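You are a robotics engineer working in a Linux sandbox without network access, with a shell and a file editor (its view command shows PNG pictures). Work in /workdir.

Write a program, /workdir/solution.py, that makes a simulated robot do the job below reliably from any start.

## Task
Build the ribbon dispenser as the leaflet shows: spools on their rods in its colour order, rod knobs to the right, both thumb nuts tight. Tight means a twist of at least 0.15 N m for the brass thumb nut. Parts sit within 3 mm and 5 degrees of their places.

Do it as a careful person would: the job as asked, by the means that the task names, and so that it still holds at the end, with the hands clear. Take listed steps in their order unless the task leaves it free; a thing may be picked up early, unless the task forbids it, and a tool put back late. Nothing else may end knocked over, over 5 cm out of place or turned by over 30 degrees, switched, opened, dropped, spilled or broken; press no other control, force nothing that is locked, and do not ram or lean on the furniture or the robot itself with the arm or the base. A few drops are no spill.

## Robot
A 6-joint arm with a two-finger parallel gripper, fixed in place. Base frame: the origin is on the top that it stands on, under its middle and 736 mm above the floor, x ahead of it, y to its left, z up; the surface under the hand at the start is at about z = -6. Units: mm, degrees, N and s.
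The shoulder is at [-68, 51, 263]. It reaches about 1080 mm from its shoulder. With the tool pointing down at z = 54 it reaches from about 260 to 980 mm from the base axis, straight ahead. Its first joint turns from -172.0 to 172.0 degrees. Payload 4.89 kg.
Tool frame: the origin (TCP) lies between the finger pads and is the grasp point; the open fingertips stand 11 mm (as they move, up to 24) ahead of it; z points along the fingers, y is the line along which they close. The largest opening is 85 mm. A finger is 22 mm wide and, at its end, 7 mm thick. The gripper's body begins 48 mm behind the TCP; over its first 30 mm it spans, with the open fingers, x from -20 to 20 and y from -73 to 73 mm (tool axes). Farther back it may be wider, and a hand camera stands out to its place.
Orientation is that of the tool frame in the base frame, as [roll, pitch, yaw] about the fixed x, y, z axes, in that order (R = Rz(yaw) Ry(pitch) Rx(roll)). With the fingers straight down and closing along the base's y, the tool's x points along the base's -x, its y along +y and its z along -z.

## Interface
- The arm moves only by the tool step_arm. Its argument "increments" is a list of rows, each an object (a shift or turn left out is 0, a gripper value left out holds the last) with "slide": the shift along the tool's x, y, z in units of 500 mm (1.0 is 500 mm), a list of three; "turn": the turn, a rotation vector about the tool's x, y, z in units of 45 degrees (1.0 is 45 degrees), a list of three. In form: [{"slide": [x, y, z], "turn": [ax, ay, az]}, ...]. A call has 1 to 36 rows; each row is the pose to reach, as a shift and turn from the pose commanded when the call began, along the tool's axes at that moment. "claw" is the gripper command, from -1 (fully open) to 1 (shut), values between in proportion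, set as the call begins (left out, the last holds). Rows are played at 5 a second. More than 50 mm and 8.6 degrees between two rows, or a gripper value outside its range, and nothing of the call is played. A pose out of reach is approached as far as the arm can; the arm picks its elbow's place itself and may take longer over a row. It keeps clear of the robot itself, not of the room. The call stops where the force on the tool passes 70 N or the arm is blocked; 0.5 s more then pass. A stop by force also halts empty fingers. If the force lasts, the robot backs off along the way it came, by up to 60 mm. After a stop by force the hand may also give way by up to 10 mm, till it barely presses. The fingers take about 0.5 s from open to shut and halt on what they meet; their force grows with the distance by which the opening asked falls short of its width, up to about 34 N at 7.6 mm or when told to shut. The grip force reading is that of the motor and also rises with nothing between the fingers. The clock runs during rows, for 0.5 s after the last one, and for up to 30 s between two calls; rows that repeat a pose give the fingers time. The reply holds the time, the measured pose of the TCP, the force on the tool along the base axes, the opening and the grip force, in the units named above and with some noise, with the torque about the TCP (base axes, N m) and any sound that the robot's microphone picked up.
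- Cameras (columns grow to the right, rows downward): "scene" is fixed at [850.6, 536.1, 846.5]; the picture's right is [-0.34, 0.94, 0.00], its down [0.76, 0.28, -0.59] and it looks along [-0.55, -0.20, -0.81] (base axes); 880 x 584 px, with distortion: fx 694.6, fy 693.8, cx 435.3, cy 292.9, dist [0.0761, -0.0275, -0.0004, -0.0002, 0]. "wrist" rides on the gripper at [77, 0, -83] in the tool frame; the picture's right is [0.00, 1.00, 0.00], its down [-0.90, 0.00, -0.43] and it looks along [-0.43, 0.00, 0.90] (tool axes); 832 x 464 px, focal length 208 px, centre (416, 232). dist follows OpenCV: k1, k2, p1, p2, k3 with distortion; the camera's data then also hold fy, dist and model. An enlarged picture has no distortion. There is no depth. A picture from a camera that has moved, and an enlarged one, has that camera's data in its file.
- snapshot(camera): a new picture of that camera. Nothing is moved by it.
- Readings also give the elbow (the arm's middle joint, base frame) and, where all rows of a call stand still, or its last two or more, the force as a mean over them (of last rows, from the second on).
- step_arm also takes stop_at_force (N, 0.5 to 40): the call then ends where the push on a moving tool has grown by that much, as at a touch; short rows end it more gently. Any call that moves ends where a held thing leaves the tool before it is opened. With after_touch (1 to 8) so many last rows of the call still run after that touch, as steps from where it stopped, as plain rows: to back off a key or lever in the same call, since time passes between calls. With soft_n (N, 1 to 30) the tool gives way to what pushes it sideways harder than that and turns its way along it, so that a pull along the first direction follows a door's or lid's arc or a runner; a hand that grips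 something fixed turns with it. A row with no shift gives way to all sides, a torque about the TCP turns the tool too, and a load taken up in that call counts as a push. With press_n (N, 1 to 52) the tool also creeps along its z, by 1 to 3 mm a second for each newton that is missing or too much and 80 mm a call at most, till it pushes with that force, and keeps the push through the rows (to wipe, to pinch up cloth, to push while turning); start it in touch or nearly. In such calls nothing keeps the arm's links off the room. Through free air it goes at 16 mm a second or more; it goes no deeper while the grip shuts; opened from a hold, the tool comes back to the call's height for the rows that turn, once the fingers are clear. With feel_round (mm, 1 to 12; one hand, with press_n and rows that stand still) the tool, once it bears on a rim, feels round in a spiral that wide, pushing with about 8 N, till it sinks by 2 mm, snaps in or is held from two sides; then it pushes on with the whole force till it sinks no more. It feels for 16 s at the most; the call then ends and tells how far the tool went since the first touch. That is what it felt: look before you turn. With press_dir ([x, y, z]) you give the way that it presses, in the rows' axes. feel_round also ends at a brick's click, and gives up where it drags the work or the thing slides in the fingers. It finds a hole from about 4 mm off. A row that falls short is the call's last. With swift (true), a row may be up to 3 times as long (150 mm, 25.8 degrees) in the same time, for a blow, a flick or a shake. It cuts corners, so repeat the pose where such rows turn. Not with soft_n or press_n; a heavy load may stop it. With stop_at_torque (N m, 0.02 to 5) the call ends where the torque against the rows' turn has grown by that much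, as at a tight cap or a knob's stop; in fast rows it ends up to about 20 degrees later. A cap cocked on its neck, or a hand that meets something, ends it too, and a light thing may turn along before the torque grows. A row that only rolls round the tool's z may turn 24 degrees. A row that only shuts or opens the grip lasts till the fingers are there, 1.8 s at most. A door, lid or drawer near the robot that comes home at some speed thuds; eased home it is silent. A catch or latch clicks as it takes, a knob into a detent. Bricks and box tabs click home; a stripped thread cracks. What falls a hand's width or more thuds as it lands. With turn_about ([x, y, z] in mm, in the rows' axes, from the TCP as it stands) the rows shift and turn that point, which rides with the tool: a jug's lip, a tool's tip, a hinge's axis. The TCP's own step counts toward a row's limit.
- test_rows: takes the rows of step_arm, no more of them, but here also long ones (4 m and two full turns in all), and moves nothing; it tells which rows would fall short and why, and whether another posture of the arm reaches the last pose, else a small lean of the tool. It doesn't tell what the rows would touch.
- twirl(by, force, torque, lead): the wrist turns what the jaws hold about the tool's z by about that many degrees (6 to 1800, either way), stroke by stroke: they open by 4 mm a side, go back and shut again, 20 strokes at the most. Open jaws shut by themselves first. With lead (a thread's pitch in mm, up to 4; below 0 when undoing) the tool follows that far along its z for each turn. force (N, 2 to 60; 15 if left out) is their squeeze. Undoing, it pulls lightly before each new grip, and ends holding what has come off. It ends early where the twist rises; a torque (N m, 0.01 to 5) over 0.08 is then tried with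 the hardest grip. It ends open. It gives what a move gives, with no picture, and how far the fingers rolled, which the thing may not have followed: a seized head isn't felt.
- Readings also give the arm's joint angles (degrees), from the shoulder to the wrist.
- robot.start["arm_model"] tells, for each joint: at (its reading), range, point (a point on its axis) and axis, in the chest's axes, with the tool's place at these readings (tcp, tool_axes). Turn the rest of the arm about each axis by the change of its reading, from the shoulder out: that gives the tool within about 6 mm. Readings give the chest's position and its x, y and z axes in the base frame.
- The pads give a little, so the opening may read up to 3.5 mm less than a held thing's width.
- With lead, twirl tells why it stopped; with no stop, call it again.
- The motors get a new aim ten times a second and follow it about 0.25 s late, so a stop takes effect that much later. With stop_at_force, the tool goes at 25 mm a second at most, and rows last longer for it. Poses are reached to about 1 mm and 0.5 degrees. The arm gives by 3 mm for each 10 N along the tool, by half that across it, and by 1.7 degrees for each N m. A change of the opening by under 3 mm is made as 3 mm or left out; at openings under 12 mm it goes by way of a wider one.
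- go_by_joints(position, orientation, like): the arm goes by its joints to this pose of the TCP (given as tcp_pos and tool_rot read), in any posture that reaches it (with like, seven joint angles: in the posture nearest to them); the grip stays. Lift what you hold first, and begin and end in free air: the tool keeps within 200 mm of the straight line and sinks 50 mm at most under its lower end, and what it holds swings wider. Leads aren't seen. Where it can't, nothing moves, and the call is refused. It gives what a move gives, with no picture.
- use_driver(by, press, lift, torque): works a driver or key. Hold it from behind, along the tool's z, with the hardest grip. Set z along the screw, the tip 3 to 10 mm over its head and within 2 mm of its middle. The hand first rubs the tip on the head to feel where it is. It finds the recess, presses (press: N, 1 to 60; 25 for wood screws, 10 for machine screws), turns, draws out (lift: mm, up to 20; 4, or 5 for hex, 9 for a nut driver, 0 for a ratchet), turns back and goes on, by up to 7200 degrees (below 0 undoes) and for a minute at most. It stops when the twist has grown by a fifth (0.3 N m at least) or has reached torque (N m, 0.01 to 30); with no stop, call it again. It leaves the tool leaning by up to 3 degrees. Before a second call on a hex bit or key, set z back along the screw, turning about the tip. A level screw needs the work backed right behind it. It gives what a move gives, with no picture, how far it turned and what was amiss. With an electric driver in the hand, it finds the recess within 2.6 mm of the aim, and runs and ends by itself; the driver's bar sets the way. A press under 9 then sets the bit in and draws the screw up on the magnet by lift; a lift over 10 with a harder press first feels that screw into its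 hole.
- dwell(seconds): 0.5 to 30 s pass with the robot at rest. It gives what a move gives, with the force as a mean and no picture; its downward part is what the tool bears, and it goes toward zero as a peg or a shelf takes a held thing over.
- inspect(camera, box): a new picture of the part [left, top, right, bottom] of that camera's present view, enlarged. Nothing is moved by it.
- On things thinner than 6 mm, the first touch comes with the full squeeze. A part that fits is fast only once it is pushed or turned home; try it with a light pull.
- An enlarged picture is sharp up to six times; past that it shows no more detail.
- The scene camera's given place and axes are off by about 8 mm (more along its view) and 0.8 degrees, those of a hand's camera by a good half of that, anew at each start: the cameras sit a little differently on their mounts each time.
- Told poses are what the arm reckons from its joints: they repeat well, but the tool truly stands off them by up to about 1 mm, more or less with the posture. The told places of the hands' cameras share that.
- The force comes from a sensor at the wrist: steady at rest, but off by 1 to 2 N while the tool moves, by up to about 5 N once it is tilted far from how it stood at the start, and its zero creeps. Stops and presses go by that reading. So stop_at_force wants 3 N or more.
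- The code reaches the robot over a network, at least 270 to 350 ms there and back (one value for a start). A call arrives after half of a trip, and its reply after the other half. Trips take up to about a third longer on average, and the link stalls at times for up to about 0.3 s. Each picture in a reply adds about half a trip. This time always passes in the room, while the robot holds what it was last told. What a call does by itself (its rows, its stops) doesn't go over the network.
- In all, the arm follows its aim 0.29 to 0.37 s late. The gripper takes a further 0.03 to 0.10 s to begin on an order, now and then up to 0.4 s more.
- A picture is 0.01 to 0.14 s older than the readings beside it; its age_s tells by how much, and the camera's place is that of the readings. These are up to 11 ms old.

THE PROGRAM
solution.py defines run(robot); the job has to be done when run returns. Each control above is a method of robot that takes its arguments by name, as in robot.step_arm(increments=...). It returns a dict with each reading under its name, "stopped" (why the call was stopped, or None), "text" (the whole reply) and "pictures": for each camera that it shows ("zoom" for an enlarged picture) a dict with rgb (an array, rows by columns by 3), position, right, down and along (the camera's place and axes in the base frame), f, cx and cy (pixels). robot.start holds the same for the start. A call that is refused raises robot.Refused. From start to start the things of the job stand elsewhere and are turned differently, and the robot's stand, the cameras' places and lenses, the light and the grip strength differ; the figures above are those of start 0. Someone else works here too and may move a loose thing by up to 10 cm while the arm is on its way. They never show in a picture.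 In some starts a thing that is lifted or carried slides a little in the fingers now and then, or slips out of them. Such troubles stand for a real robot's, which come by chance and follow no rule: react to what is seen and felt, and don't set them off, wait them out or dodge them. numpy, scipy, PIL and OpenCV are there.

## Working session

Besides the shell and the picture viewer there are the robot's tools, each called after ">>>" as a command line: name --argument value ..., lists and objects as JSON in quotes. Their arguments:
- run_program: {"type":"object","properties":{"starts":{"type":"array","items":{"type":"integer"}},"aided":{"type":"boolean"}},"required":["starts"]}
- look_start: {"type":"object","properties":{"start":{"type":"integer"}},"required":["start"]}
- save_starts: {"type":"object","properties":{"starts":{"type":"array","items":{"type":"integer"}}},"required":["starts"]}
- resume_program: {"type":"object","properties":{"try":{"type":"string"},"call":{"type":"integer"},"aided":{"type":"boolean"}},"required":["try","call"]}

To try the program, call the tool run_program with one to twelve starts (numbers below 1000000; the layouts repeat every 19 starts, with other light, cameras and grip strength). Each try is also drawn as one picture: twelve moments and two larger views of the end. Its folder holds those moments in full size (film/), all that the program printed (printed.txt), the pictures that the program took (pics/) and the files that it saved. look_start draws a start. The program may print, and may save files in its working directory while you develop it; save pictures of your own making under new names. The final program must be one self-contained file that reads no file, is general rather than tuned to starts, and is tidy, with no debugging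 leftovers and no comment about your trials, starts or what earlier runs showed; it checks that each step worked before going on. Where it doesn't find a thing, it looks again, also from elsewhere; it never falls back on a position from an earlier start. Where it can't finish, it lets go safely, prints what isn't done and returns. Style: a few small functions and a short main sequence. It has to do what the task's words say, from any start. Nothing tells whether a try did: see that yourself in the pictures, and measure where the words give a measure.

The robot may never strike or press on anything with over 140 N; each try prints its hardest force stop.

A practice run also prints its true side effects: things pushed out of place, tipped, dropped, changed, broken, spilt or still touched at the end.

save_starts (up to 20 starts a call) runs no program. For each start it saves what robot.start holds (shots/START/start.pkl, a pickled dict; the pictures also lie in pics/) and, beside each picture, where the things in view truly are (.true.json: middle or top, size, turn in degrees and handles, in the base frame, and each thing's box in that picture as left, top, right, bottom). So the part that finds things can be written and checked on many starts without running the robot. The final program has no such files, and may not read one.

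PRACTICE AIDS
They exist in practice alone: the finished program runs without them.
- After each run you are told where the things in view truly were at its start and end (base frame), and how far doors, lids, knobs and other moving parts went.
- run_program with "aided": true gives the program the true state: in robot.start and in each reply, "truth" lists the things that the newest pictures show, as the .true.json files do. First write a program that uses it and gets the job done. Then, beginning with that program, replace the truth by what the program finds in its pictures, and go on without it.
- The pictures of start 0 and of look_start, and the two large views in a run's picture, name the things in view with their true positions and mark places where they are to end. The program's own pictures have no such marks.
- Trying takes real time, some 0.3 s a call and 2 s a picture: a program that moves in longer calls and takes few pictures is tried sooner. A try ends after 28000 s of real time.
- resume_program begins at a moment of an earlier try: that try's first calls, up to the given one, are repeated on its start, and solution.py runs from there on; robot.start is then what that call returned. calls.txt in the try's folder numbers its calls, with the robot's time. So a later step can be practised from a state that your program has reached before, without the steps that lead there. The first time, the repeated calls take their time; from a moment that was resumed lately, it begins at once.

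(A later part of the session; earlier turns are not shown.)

View /tmp/m0.png

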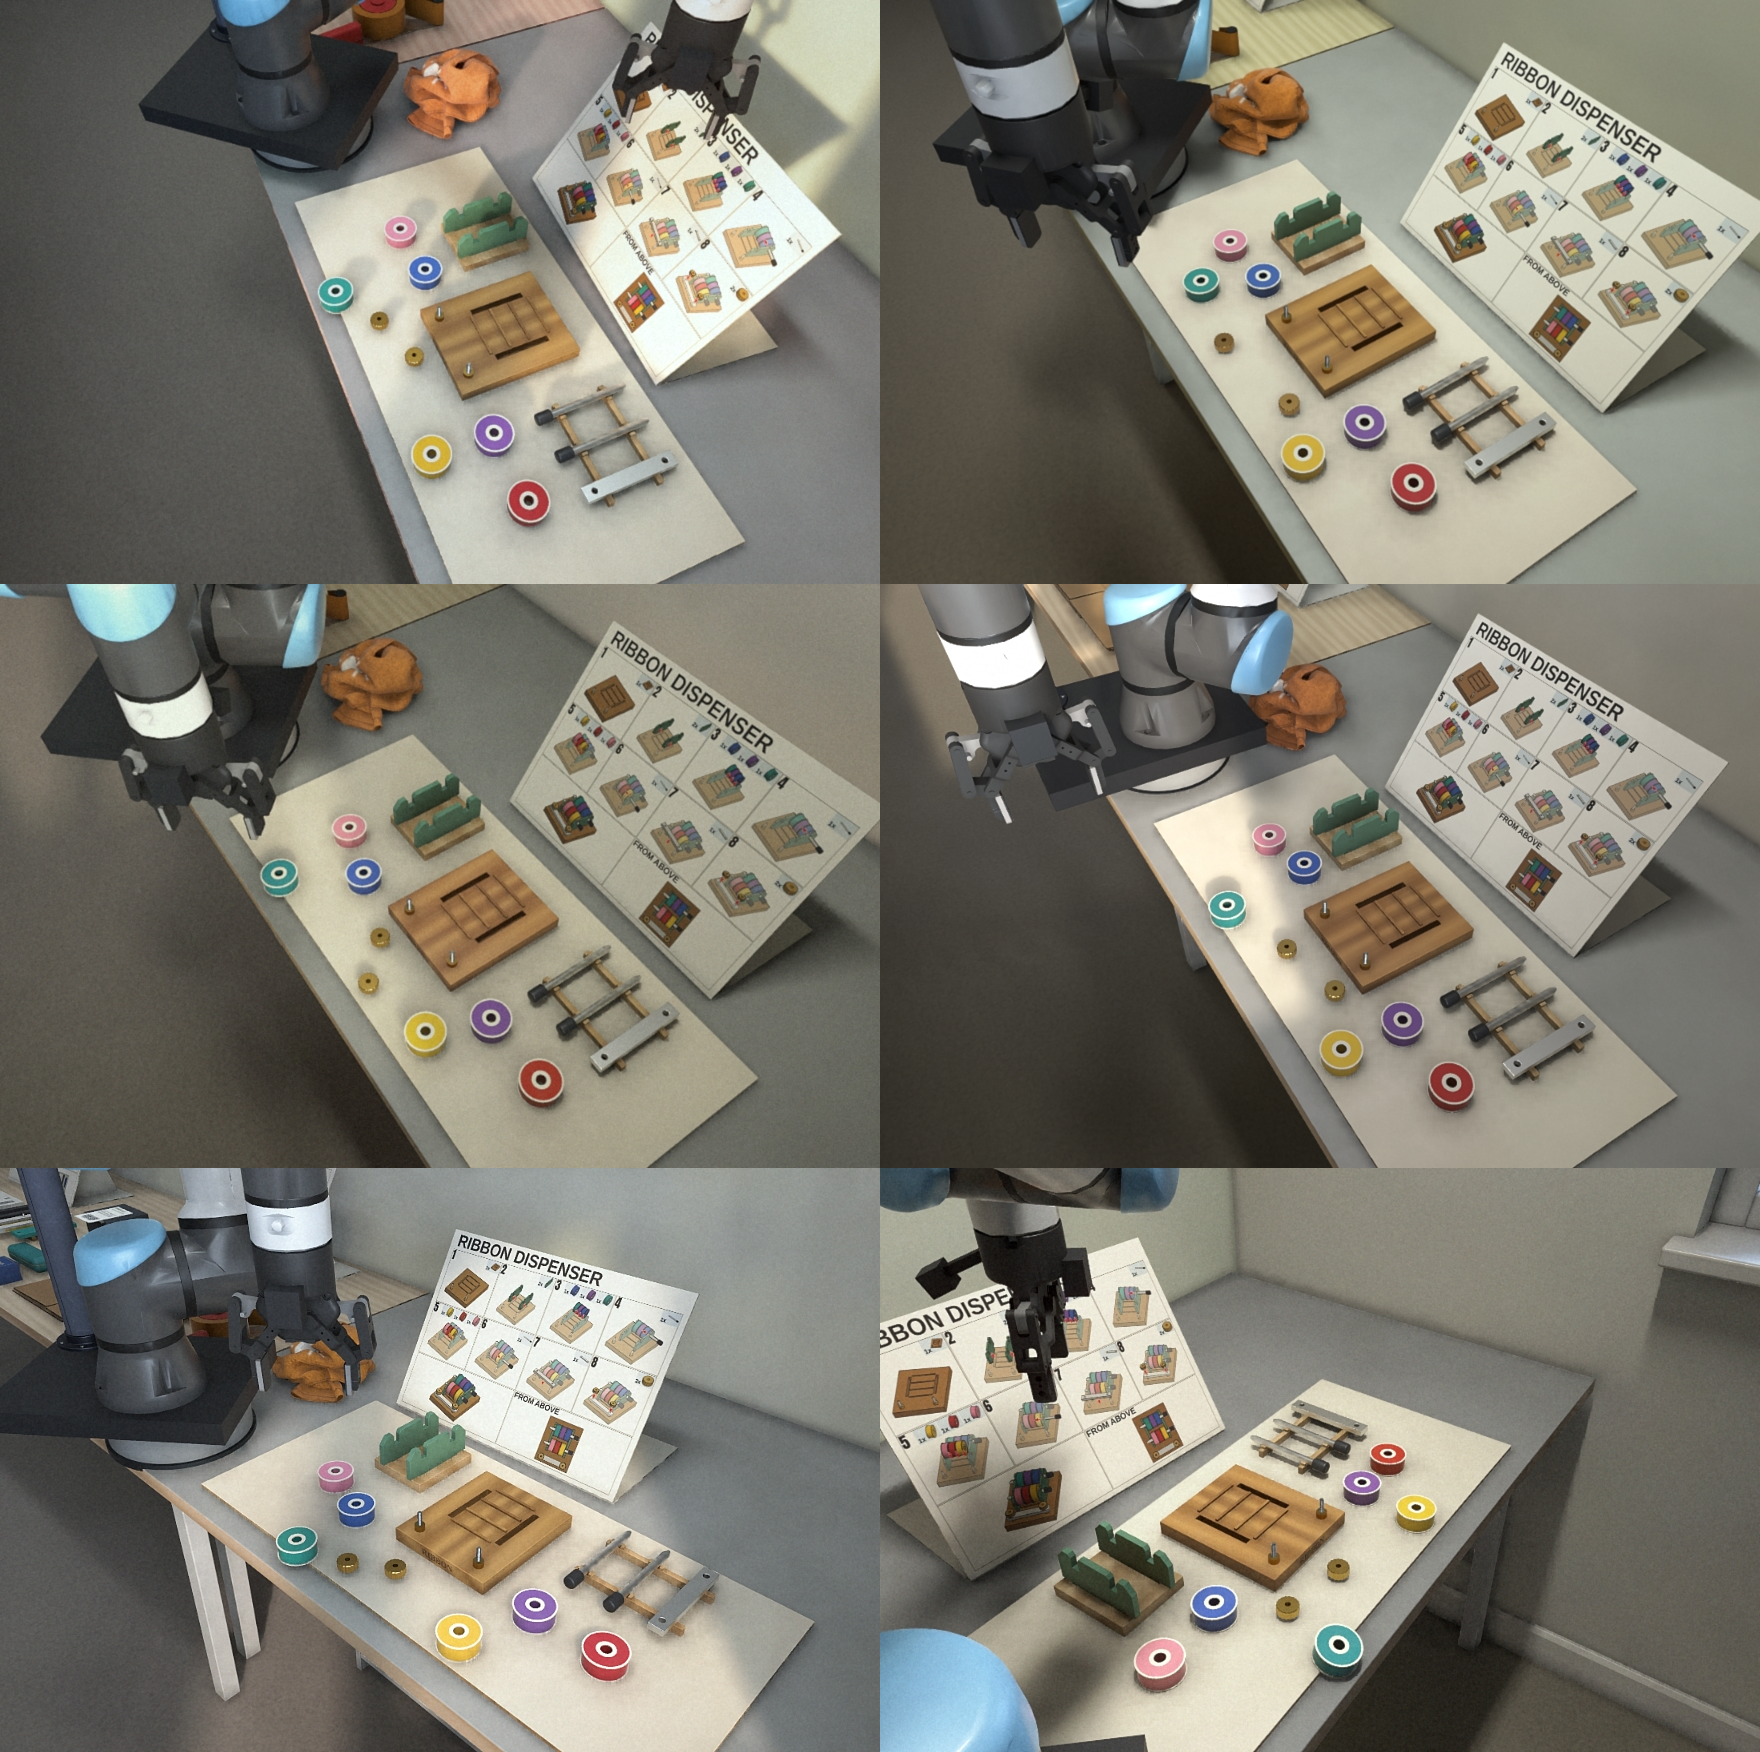

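View /tmp/m6.png

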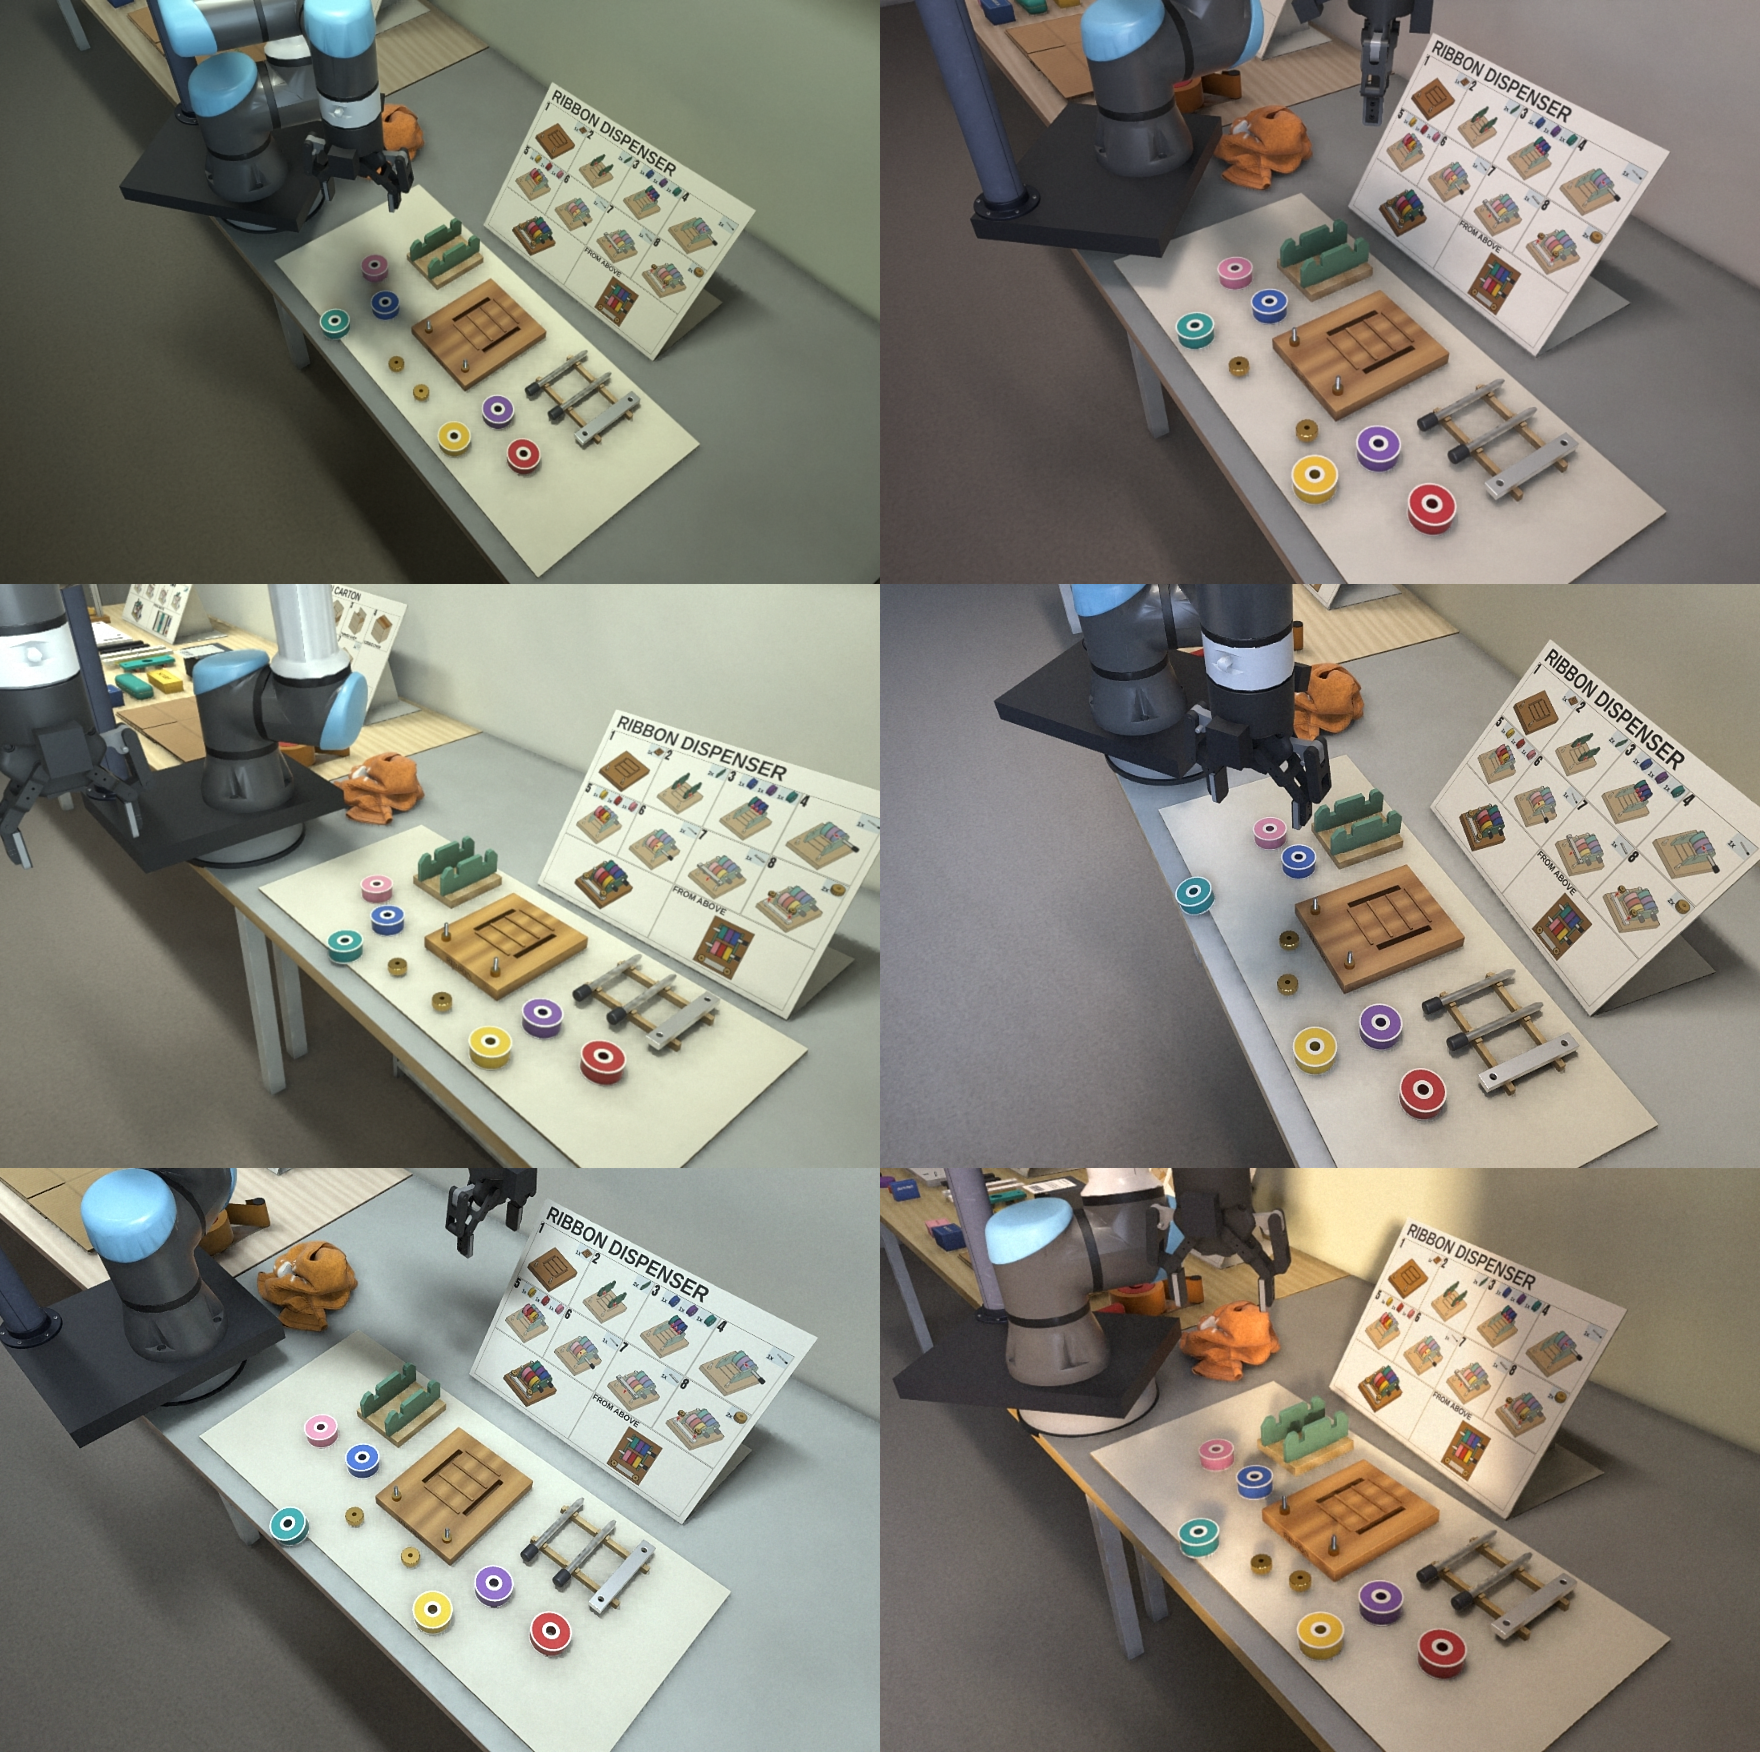

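View /tmp/m12.png

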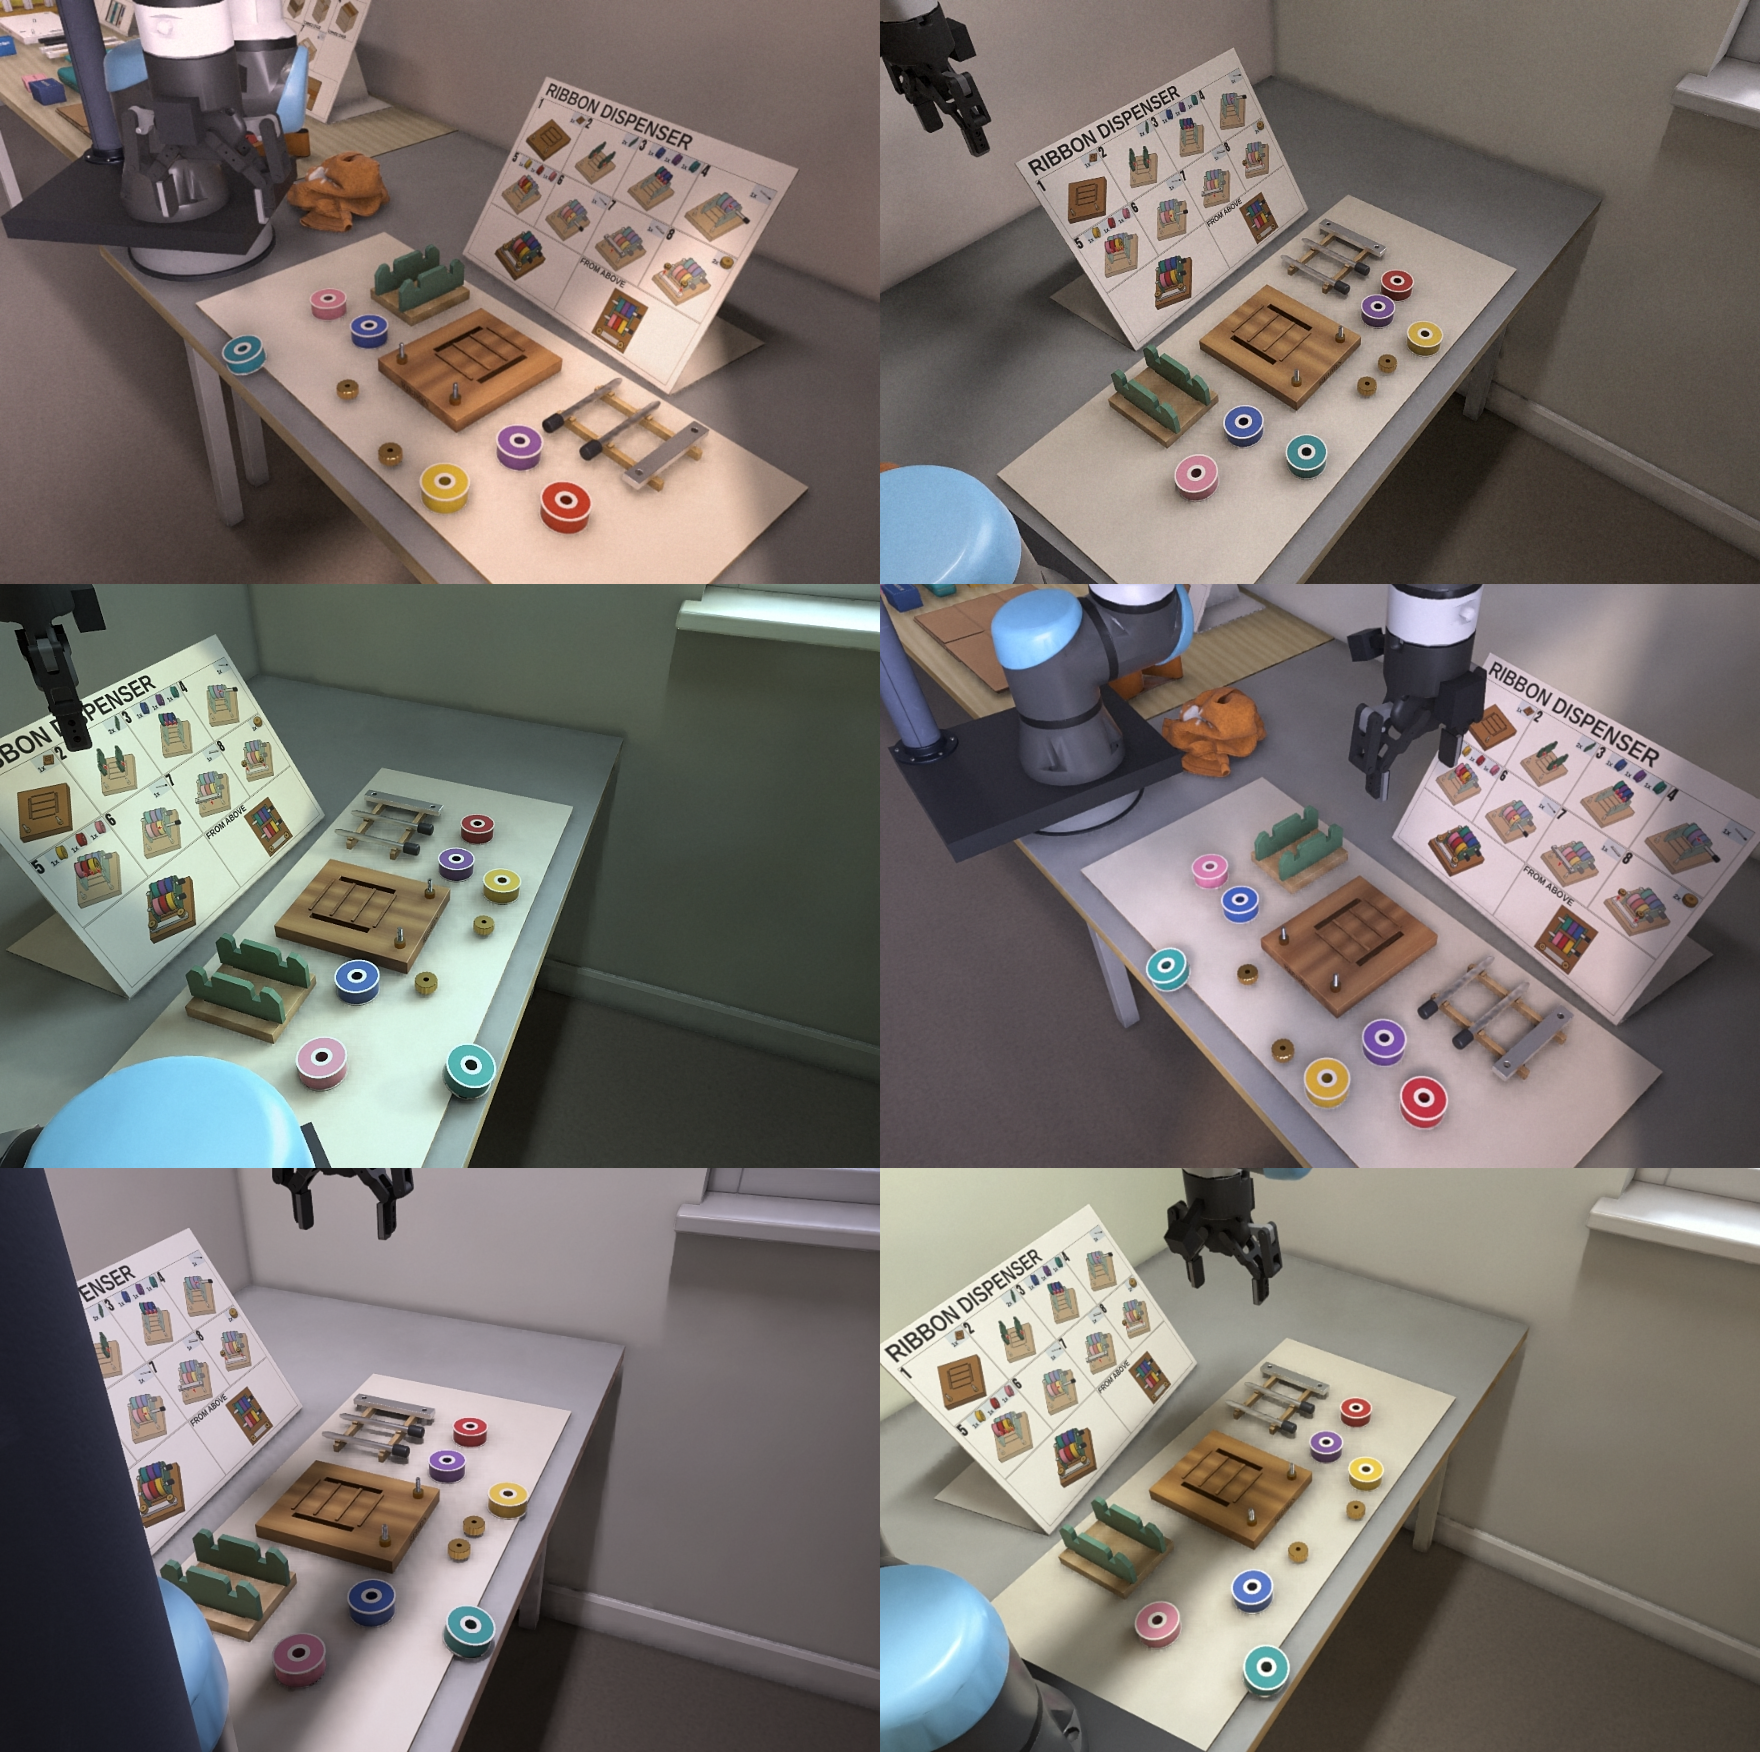

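```bash
cd /workdir; cat > /tmp/rel.py <<'E'
import pickle, json, numpy as np
for i in range(19):
    s=pickle.load(open(f'shots/{i}/start.pkl','rb'))
    t=json.load(open(f'shots/{i}/pics/000_scene.true.json'))['things']
    t2=json.load(open(f'shots/{i}/pics/000_wrist.true.json'))['things']
    seen={(x['name'],tuple(x['centre'])) for x in t}
    t+= [x for x in t2 if (x['name'],tuple(x['centre'])) not in seen]
    p=[x for x in t if 'panel' in x['name']]
    b=[x for x in t if 'dispenser' in x['name']]
    print('---',i,s['tcp_pos'],s['joint angles'],s['pictures']['scene']['position'],s['pictures']['scene']['f'])
    if not b: print('nobase', p[0]['yaw']); continue
    b=b[0]; a=np.radians(b['yaw']); R=np.array([[np.cos(a),np.sin(a)],[-np.sin(a),np.cos(a)]])
    print('  base',b['centre'],b['yaw'],b['foot_top_z'])
    print('  ','; '.join(f"{x['name'][:7]} {np.round(R@(np.array(x['centre'][:2])-b['centre'][:2])).astype(int)}"+(f" y{x['yaw']-b['yaw']:.0f}" if 'ribbon' not in x['name'] and 'nut' not in x['name'] else '') for x in t if x is not b))
E
python3 /tmp/rel.py
```

```text
--- 0 [150.8, 587.8, 298.1] [68.2, 15.2, 0.0, 94.7, 109.8, 90.1, 68.3] [850.6 536.1 846.5] 694.6
  base [322.0, 450.0, 25.0] 42.0 [0.0, 50.0]
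   green s [-201   58] y0; green s [-146   59] y0; spool r [144  52] y-180; spool r [198  53] y-180; pink ri [-230  -61]; red rib [235 -73]; yellow  [ 136 -159]; teal ri [-153 -194]; purple  [141 -74]; blue ri [-140  -55]; guide b [255  57] y90; brass t [ -86 -150]; brass t [ -10 -125]; leaflet [-51 276] y-4; cream w [  1 -25] y0
--- 1 [502.7, 267.4, 338.9] [16.1, 3.0, 0.0, 102.7, 105.8, 90.0, 16.1] [897.7 599.6 788.3] 735.9
  base [269.0, 469.0, 29.0] 48.0 [4.0, 54.0]
   green s [-200   59] y0; green s [-145   59] y0; spool r [144  51] y-180; spool r [199  50] y-180; pink ri [-230  -60]; red rib [235 -75]; yellow  [ 135 -161]; teal ri [-179 -134]; purple  [140 -75]; blue ri [-140  -56]; guide b [255  55] y90; brass t [ -71 -156]; brass t [  62 -134]; cream w [  0 -25] y0
--- 2 [399.7, 171.9, 249.5] [6.2, -12.0, 0.0, 130.5, 118.5, 90.0, 6.2] [891.6 491.6 840.5] 721.0
  base [321.0, 453.0, 30.0] 43.0 [5.0, 55.0]
   green s [-200   60] y0; green s [-146   59] y0; spool r [143  51] y-180; spool r [198  52] y-180; pink ri [-230  -60]; red rib [234 -75]; yellow  [ 109 -150]; teal ri [-211 -186]; purple  [140 -74]; blue ri [-144  -87]; guide b [254  56] y90; brass t [ -45 -123]; brass t [   7 -171]; cream w [ -1 -25] y0
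--- 3 [407.0, -224.9, 299.7] [-51.8, -10.2, 0.0, 121.1, 110.9, 90.0, -51.8] [1041.1 -249.9  794.1] 725.2
nobase 3.0
--- 4 [310.1, 302.0, 262.5] [30.3, -11.1, 0.0, 127.7, 116.5, 90.0, 30.3] [1029.5  502.8  658.2] 767.7
  base [226.0, 495.0, 25.0] 52.0 [0.0, 50.0]
   green s [-200   61] y0; green s [-145   61] y0; spool r [144  49] y-180; spool r [200  50] y-180; pink ri [-230  -59]; red rib [234 -77]; yellow  [ 104 -166]; teal ri [-150 -192]; purple  [140 -76]; blue ri [-151  -91]; guide b [255  53] y90; brass t [ -80 -168]; brass t [ -29 -135]; cream w [  0 -26] y0
--- 5 [60.7, 463.1, 262.5] [73.2, -0.4, 0.0, 118.3, 118.0, 90.1, 73.0] [ 234.8 -269.7  655.8] 767.7
  base [260.0, 482.0, 30.0] 48.0 [5.0, 55.0]
   green s [-199   60] y0; green s [-144   60] y0; spool r [145  51] y-180; spool r [199  50] y-180; pink ri [-230  -60]; red rib [218 -70]; yellow  [ 135 -161]; teal ri [-111 -198]; purple  [140 -75]; blue ri [-140  -54]; guide b [255  55] y90; brass t [ -91 -121]; brass t [  -7 -133]; leaflet [-41 293] y-5; cream w [  1 -25] y0
--- 6 [297.4, 321.8, 346.7] [34.0, -14.4, 0.0, 117.0, 102.7, 90.0, 34.1] [1030.   624.3 1111.4] 767.7
  base [250.0, 490.0, 27.0] 52.0 [2.0, 52.0]
   green s [-200   61] y0; green s [-145   61] y0; spool r [144  51] y-180; spool r [199  50] y-180; pink ri [-230  -59]; red rib [223 -95]; yellow  [ 134 -160]; teal ri [-168 -187]; purple  [140 -76]; blue ri [-148  -94]; guide b [255  53] y90; brass t [ -35 -150]; brass t [  35 -150]; cream w [  0 -25] y0
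--- 7 [434.8, -186.5, 321.5] [-45.1, -10.5, 0.0, 117.8, 107.3, 90.1, -45.1] [  498.1 -1000.    742.9] 759.0
  base [441.0, -299.0, 27.0] -48.0 [2.0, 52.0]
   green s [-201   58] y0; green s [-145   60] y0; spool r [144  52] y180; spool r [199  54] y180; pink ri [-229  -62]; red rib [236 -73]; yellow  [ 136 -159]; teal ri [-151 -165]; purple  [141 -73]; blue ri [-139  -56]; guide b [255  57] y90; brass t [ -64 -146]; brass t [  72 -128]; leaflet [-88 289] y2; cream w [  1 -25] y0
--- 8 [473.1, -349.6, 316.2] [-54.6, 7.2, 0.0, 101.7, 108.9, 90.0, -54.6] [1142.7 -479.9  658.9] 741.0
nobase 1.0
--- 9 [362.7, 395.8, 287.3] [37.0, 2.9, 0.0, 110.9, 113.8, 90.0, 37.0] [839.7 693.6 765.5] 715.9
  base [237.0, 494.0, 22.0] 52.0 [-3.0, 47.0]
   green s [-199   61] y0; green s [-144   61] y0; spool r [144  51] y-180; spool r [199  50] y-180; pink ri [-230  -58]; red rib [234 -76]; yellow  [ 134 -160]; teal ri [-160 -204]; purple  [139 -75]; blue ri [-157  -45]; guide b [255  53] y90; brass t [ -29 -118]; brass t [  34 -150]; cream w [  0 -24] y0
--- 10 [358.3, 376.6, 258.4] [35.4, 2.3, 0.0, 116.2, 118.5, 90.0, 35.4] [ 925.1 -222.6  842.7] 669.9
  base [533.0, 159.0, 27.0] 5.0 [2.0, 52.0]
   green s [-201   60] y0; green s [-145   60] y0; spool r [144  52] y-180; spool r [199  51] y-180; pink ri [-230  -60]; red rib [234 -75]; yellow  [ 107 -158]; teal ri [-131 -203]; purple  [140 -74]; blue ri [-140  -55]; guide b [255  55] y90; brass t [ -78 -129]; brass t [  28 -120]; leaflet [ 60 292] y-1; cream w [  0 -25] y0
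--- 11 [285.7, 334.1, 327.6] [36.6, -13.2, 0.0, 119.1, 106.0, 90.0, 36.6] [1023.2  567.5  667.1] 767.7
  base [254.0, 474.0, 30.0] 49.0 [5.0, 55.0]
   green s [-200   62] y0; green s [-145   61] y0; spool r [144  49] y-180; spool r [199  50] y-180; pink ri [-231  -58]; red rib [234 -77]; yellow  [ 133 -161]; teal ri [ -91 -176]; purple  [139 -76]; blue ri [-141  -54]; guide b [255  53] y90; brass t [  -3 -143]; brass t [  50 -125]; cream w [ -1 -25] y0
--- 12 [414.3, 217.8, 279.9] [12.8, -8.6, 0.0, 122.9, 114.3, 90.0, 12.8] [1059.3  503.2  614.5] 767.7
  base [282.0, 460.0, 23.0] 47.0 [-2.0, 48.0]
   green s [-200   58] y0; green s [-146   58] y0; spool r [143  52] y-180; spool r [199  53] y-180; pink ri [-229  -62]; red rib [232 -82]; yellow  [ 136 -159]; teal ri [-203 -208]; purple  [144 -57]; blue ri [-140  -57]; guide b [255  57] y90; brass t [ -61 -146]; brass t [  59 -172]; cream w [  1 -25] y0
--- 13 [395.9, 448.7, 299.2] [39.4, 10.6, 0.0, 100.2, 110.8, 90.0, 39.4] [  28.2 -347.   758. ] 688.4
nobase -2.0
--- 14 [74.2, 530.1, 301.5] [73.8, 6.4, 0.0, 104.8, 111.2, 90.0, 73.9] [  73.6 -214.3  627.7] 707.7
  base [332.0, 442.0, 26.0] 41.0 [1.0, 51.0]
   green s [-200   61] y0; green s [-145   61] y0; spool r [145  51] y-180; spool r [199  51] y-180; pink ri [-230  -59]; red rib [235 -76]; yellow  [ 117 -149]; teal ri [-184 -204]; purple  [140 -75]; blue ri [-115  -43]; guide b [256  55] y90; brass t [ -85 -117]; brass t [  35 -149]; leaflet [ -3 276] y-4; cream w [  0 -24] y0
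--- 15 [611.7, 165.4, 330.2] [3.2, 11.3, 0.0, 94.7, 106.0, 90.0, 3.2] [1045.7 -269.1  777. ] 753.9
  base [541.0, 151.0, 28.0] 5.0 [3.0, 53.0]
   green s [-199   62] y0; green s [-144   61] y0; spool r [145  51] y-180; spool r [200  50] y-180; pink ri [-230  -58]; red rib [221 -97]; yellow  [ 135 -160]; teal ri [-121 -203]; purple  [140 -75]; blue ri [-149  -65]; guide b [256  54] y90; brass t [ -48 -132]; brass t [  68 -170]; cream w [  0 -25] y0; leaflet [102 276] y-6
--- 16 [610.1, 128.6, 356.9] [-0.6, 8.9, 0.0, 93.5, 102.4, 90.0, -0.6] [-118.6 -247.   603.9] 760.7
  base [551.0, 115.0, 29.0] -1.0 [4.0, 54.0]
   green s [-200   61] y0; green s [-145   60] y0; spool r [144  51] y180; spool r [199  50] y180; pink ri [-231  -59]; red rib [234 -76]; yellow  [  96 -174]; teal ri [-133 -201]; purple  [139 -76]; blue ri [-133  -91]; guide b [255  54] y90; brass t [ -13 -147]; brass t [  35 -149]; cream w [ -1 -25] y0; leaflet [ 16 288] y2
--- 17 [615.0, 84.5, 271.9] [-5.1, 12.1, 0.0, 102.7, 114.8, 90.0, -5.1] [ -38.9 -349.7  716.2] 663.3
  base [512.0, 42.0, 29.0] -5.0 [4.0, 54.0]
   green s [-200   62] y0; green s [-145   62] y0; spool r [144  51] y180; spool r [199  51] y180; pink ri [-231  -58]; red rib [235 -76]; yellow  [ 119 -154]; teal ri [-214 -200]; purple  [139 -75]; blue ri [-135 -128]; guide b [255  54] y90; brass t [ -52 -143]; brass t [  51 -174]; cream w [ -1 -24] y0; leaflet [ -2 297] y10
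--- 18 [403.6, 232.8, 259.0] [15.3, -7.2, 0.0, 125.1, 117.9, 90.0, 15.3] [854.5 614.2 821. ] 691.4
  base [325.0, 436.0, 24.0] 40.0 [-1.0, 49.0]
   green s [-200   58] y0; green s [-145   59] y0; spool r [144  52] y-180; spool r [199  52] y-180; pink ri [-229  -61]; red rib [220 -92]; yellow  [ 137 -159]; teal ri [-138 -163]; purple  [141 -74]; blue ri [-142  -71]; guide b [255  56] y90; brass t [ -66 -175]; brass t [  63 -158]; cream w [  1 -25] y0
```

```bash
cd /workdir; cat > solution.py <<'E'
def run(robot):
    for box in ([520,40,880,410],[560,70,720,200],[680,130,880,290],[540,140,680,270],[650,210,820,370],[665,285,745,370],[370,255,570,400],[385,180,495,280],[515,345,685,490],[290,220,420,360]):
        r=robot.inspect(camera="scene",box=box)
        p=r['pictures']['zoom']
        print(r['text'], {k:(v if k!='rgb' else v.shape) for k,v in p.items()})
    print(r.get('truth'))
E
```

```text
(no output)
```

>>> run_program --starts '[1]' --aided true

```text
start 1: the program ran to its end; ended at 5 s after 10 calls; force stops 0; side effects: none; picture: runs/002_start1/film.png
truly, at the start (base frame, mm): green side panel middle [91.0, 360.0, 36.0], turned 48.0 degrees; green side panel middle [128.0, 401.0, 36.0], turned 48.0 degrees; spool rod middle [328.0, 610.0, 21.0], turned -132.0 degrees; spool rod middle [365.0, 651.0, 21.0], turned -132.0 degrees; pink ribbon spool middle [160.0, 258.0, 15.0], turned 48.0 degrees; red ribbon spool middle [482.0, 594.0, 15.0], turned 48.0 degrees; yellow ribbon spool middle [479.0, 462.0, 15.0], turned 48.0 degrees; teal ribbon spool middle [249.0, 246.0, 15.0], turned -18.0 degrees; purple ribbon spool middle [419.0, 523.0, 15.0], turned 48.0 degrees; blue ribbon spool middle [217.0, 328.0,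 15.0], turned 48.0 degrees; guide bar middle [399.0, 695.0, 21.0], turned 138.0 degrees; brass thumb nut middle [338.0, 312.0, 12.0], turned -66.0 degrees; brass thumb nut middle [410.0, 425.0, 12.0], turned -107.0 degrees; dispenser base middle [269.0, 469.0, 29.0], turned 48.0 degrees; cream work board middle [288.0, 452.0, 9.0], turned 48.0 degrees
truly, at the end (base frame, mm): green side panel middle [91.0, 360.0, 36.0], turned 48.0 degrees; green side panel middle [128.0, 401.0, 36.0], turned 48.0 degrees; spool rod middle [328.0, 610.0, 21.0], turned -132.0 degrees; spool rod middle [365.0, 651.0, 21.0], turned -132.0 degrees; pink ribbon spool middle [160.0, 258.0, 15.0], turned 48.0 degrees; red ribbon spool middle [482.0, 594.0, 15.0], turned 48.0 degrees; yellow ribbon spool middle [479.0, 462.0, 15.0], turned 48.0 degrees; teal ribbon spool middle [249.0, 246.0, 15.0], turned -18.0 degrees; purple ribbon spool middle [419.0, 523.0, 15.0], turned 48.0 degrees; blue ribbon spool middle [217.0, 328.0, 15.0], turned 48.0 degrees; guide bar middle [399.0, 695.0, 21.0], turned 138.0 degrees; brass thumb nut middle [338.0, 312.0, 12.0], turned -66.0 degrees; brass thumb nut middle [410.0, 425.0, 12.0], turned -107.0 degrees; dispenser base middle [269.0, 469.0, 29.0], turned 48.0 degrees; cream work board middle [288.0, 452.0, 9.0], turned 48.0 degrees
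, 'f': 2955.4, 'cx': -216.5, 'cy': -207.8, 'age_s': 0.083, 'rgb': (580, 880, 3)}
4.14 times; it has an f, cx and cy of its own {'position': array([897.7, 599.6, 788.3]), 'right': array([-0.259 ,  0.9659,  0.    ]), 'down': array([ 0.6989,  0.1874, -0.6902]), 'along': array([-0.6667, -0.1787, -0.7236]), 'f': 3049.7, 'cx': 771.7, 'cy': 301.9, 'age_s': 0.105, 'rgb': (580, 880, 3)}
[{'name': 'green side panel', 'centre': [91.0, 360.0, 36.0], 'size': [8.0, 116.0, 59.0], 'yaw': 48.0, 'tilt': 0, 'foot_top_z': [6.0, 65.0]}, {'name': 'green side panel', 'centre': [128.0, 401.0, 36.0], 'size': [8.0, 116.0, 59.0], 'yaw': 48.0, 'tilt': 0, 'foot_top_z': [6.0, 65.0]}, {'name': 'spool rod', 'centre': [328.0, 610.0, 21.0], 'size': [17.0, 17.0, 134.0], 'yaw': -132.0, 'tilt': 90, 'foot_top_z': [11.0, 31.0]}, {'name': 'spool rod', 'centre': [365.0, 651.0, 21.0], 'size': [17.0, 17.0, 134.0], 'yaw': -132.0, 'tilt': 90, 'foot_top_z': [11.0, 31.0]}, {'name': 'pink ribbon spool', 'centre': [160.0, 258.0, 15.0], 'size': [52.0, 51.0, 22.0], 'yaw': 48.0, 'tilt': 0, 'foot_top_z': [4.0, 26.0]}, {'name': 'red ribbon spool', 'centre': [482.0, 594.0, 15.0], 'size': [52.0, 51.0, 22.0], 'yaw': 48.0, 'tilt': 0, 'foot_top_z': [4.0, 26.0]}, {'name': 'yellow ribbon spool', 'centre': [479.0, 462.0, 15.0], 'size': [52.0, 51.0, 22.0], 'yaw': 48.0, 'tilt': 0, 'foot_top_z': [4.0, 26.0]}, {'name': 'teal ribbon spool', 'centre': [249.0, 246.0, 15.0], 'size': [52.0, 51.0, 22.0], 'yaw': -18.0, 'tilt': 0, 'foot_top_z': [4.0, 26.0]}, {'name': 'purple ribbon spool', 'centre': [419.0, 523.0, 15.0], 'size': [52.0, 51.0, 22.0], 'yaw': 48.0, 'tilt': 0, 'foot_top_z': [4.0, 26.0]}, {'name': 'blue ribbon spool', 'centre': [217.0, 328.0, 15.0], 'size': [52.0, 51.0, 22.0], 'yaw': 48.0, 'tilt': 0, 'foot_top_z': [4.0, 26.0]}, {'name':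 'guide bar', 'centre': [399.0, 695.0, 21.0], 'size': [128.0, 20.0, 9.0], 'yaw': 138.0, 'tilt': 0, 'foot_top_z': [16.0, 25.0]}, {'name': 'brass thumb nut', 'centre': [338.0, 312.0, 12.0], 'size': [26.0, 25.0, 15.0], 'yaw': -66.0, 'tilt': 0, 'foot_top_z': [4.0, 19.0]}, {'name': 'brass thumb nut', 'centre': [410.0, 425.0, 12.0], 'size': [26.0, 25.0, 15.0], 'yaw': -107.0, 'tilt': 0, 'foot_top_z': [4.0, 19.0]}, {'name': 'dispenser base', 'centre': [269.0, 469.0, 29.0], 'size': [150.0, 180.0, 50.0], 'yaw': 48.0, 'tilt': 0, 'foot_top_z': [4.0, 54.0]}, {'name': 'cream work board', 'centre': [288.0, 452.0, 9.0], 'size': [740.0, 340.0, 22.0], 'yaw': 48.0, 'tilt': 0, 'foot_top_z': [-2.0, 20.0]}]
```

```bash
cd /workdir; ls -R runs/002_start1; cat runs/002_start1/calls.txt
```

```text
runs/002_start1:
calls.txt
film
film.png
pics
printed.txt
solution.py

runs/002_start1/film:
00_0s.png
01_0s.png
02_0s.png
03_5s.png
04_5s.png
05_5s.png
06_5s.png
07_5s.png
08_5s.png
09_5s.png
10_5s.png
11_5s.png

runs/002_start1/pics:
000_scene.json
000_scene.png
000_wrist.json
000_wrist.png
001_zoom.json
001_zoom.png
002_zoom.json
002_zoom.png
003_zoom.json
003_zoom.png
004_zoom.json
004_zoom.png
005_zoom.json
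005_zoom.png
006_zoom.json
006_zoom.png
007_zoom.json
007_zoom.png
008_zoom.json
008_zoom.png
009_zoom.json
009_zoom.png
010_zoom.json
010_zoom.png
1 0.3 s inspect
2 0.8 s inspect
3 1.3 s inspect
4 1.8 s inspect
5 2.4 s inspect
6 2.9 s inspect
7 3.5 s inspect
8 4.0 s inspect
9 4.7 s inspect
10 5.1 s inspect
```

```bash
cd /workdir; mkdir -p tools; cat > tools/mont.py <<'E'
import sys
from PIL import Image
out=sys.argv[1]; cols=int(sys.argv[2]); fs=sys.argv[3:]
sc=1.0
if fs[0].replace('.','').isdigit(): sc=float(fs[0]); fs=fs[1:]
ims=[Image.open(f).convert('RGB') for f in fs]
ims=[i.resize((int(i.width*sc),int(i.height*sc)),Image.LANCZOS) for i in ims]
w=max(i.width for i in ims); h=max(i.height for i in ims)
W=Image.new('RGB',(w*cols,h*((len(ims)+cols-1)//cols)))
for j,i in enumerate(ims): W.paste(i,((j%cols)*w,(j//cols)*h))
W.save(out)
E
cd runs/002_start1/pics; python3 /workdir/tools/mont.py /tmp/a.png 2 002_zoom.png 003_zoom.png 004_zoom.png 005_zoom.png;  python3 /workdir/tools/mont.py /tmp/b.png 2 006_zoom.png 007_zoom.png 008_zoom.png 009_zoom.png
```

```text
(no output)
```

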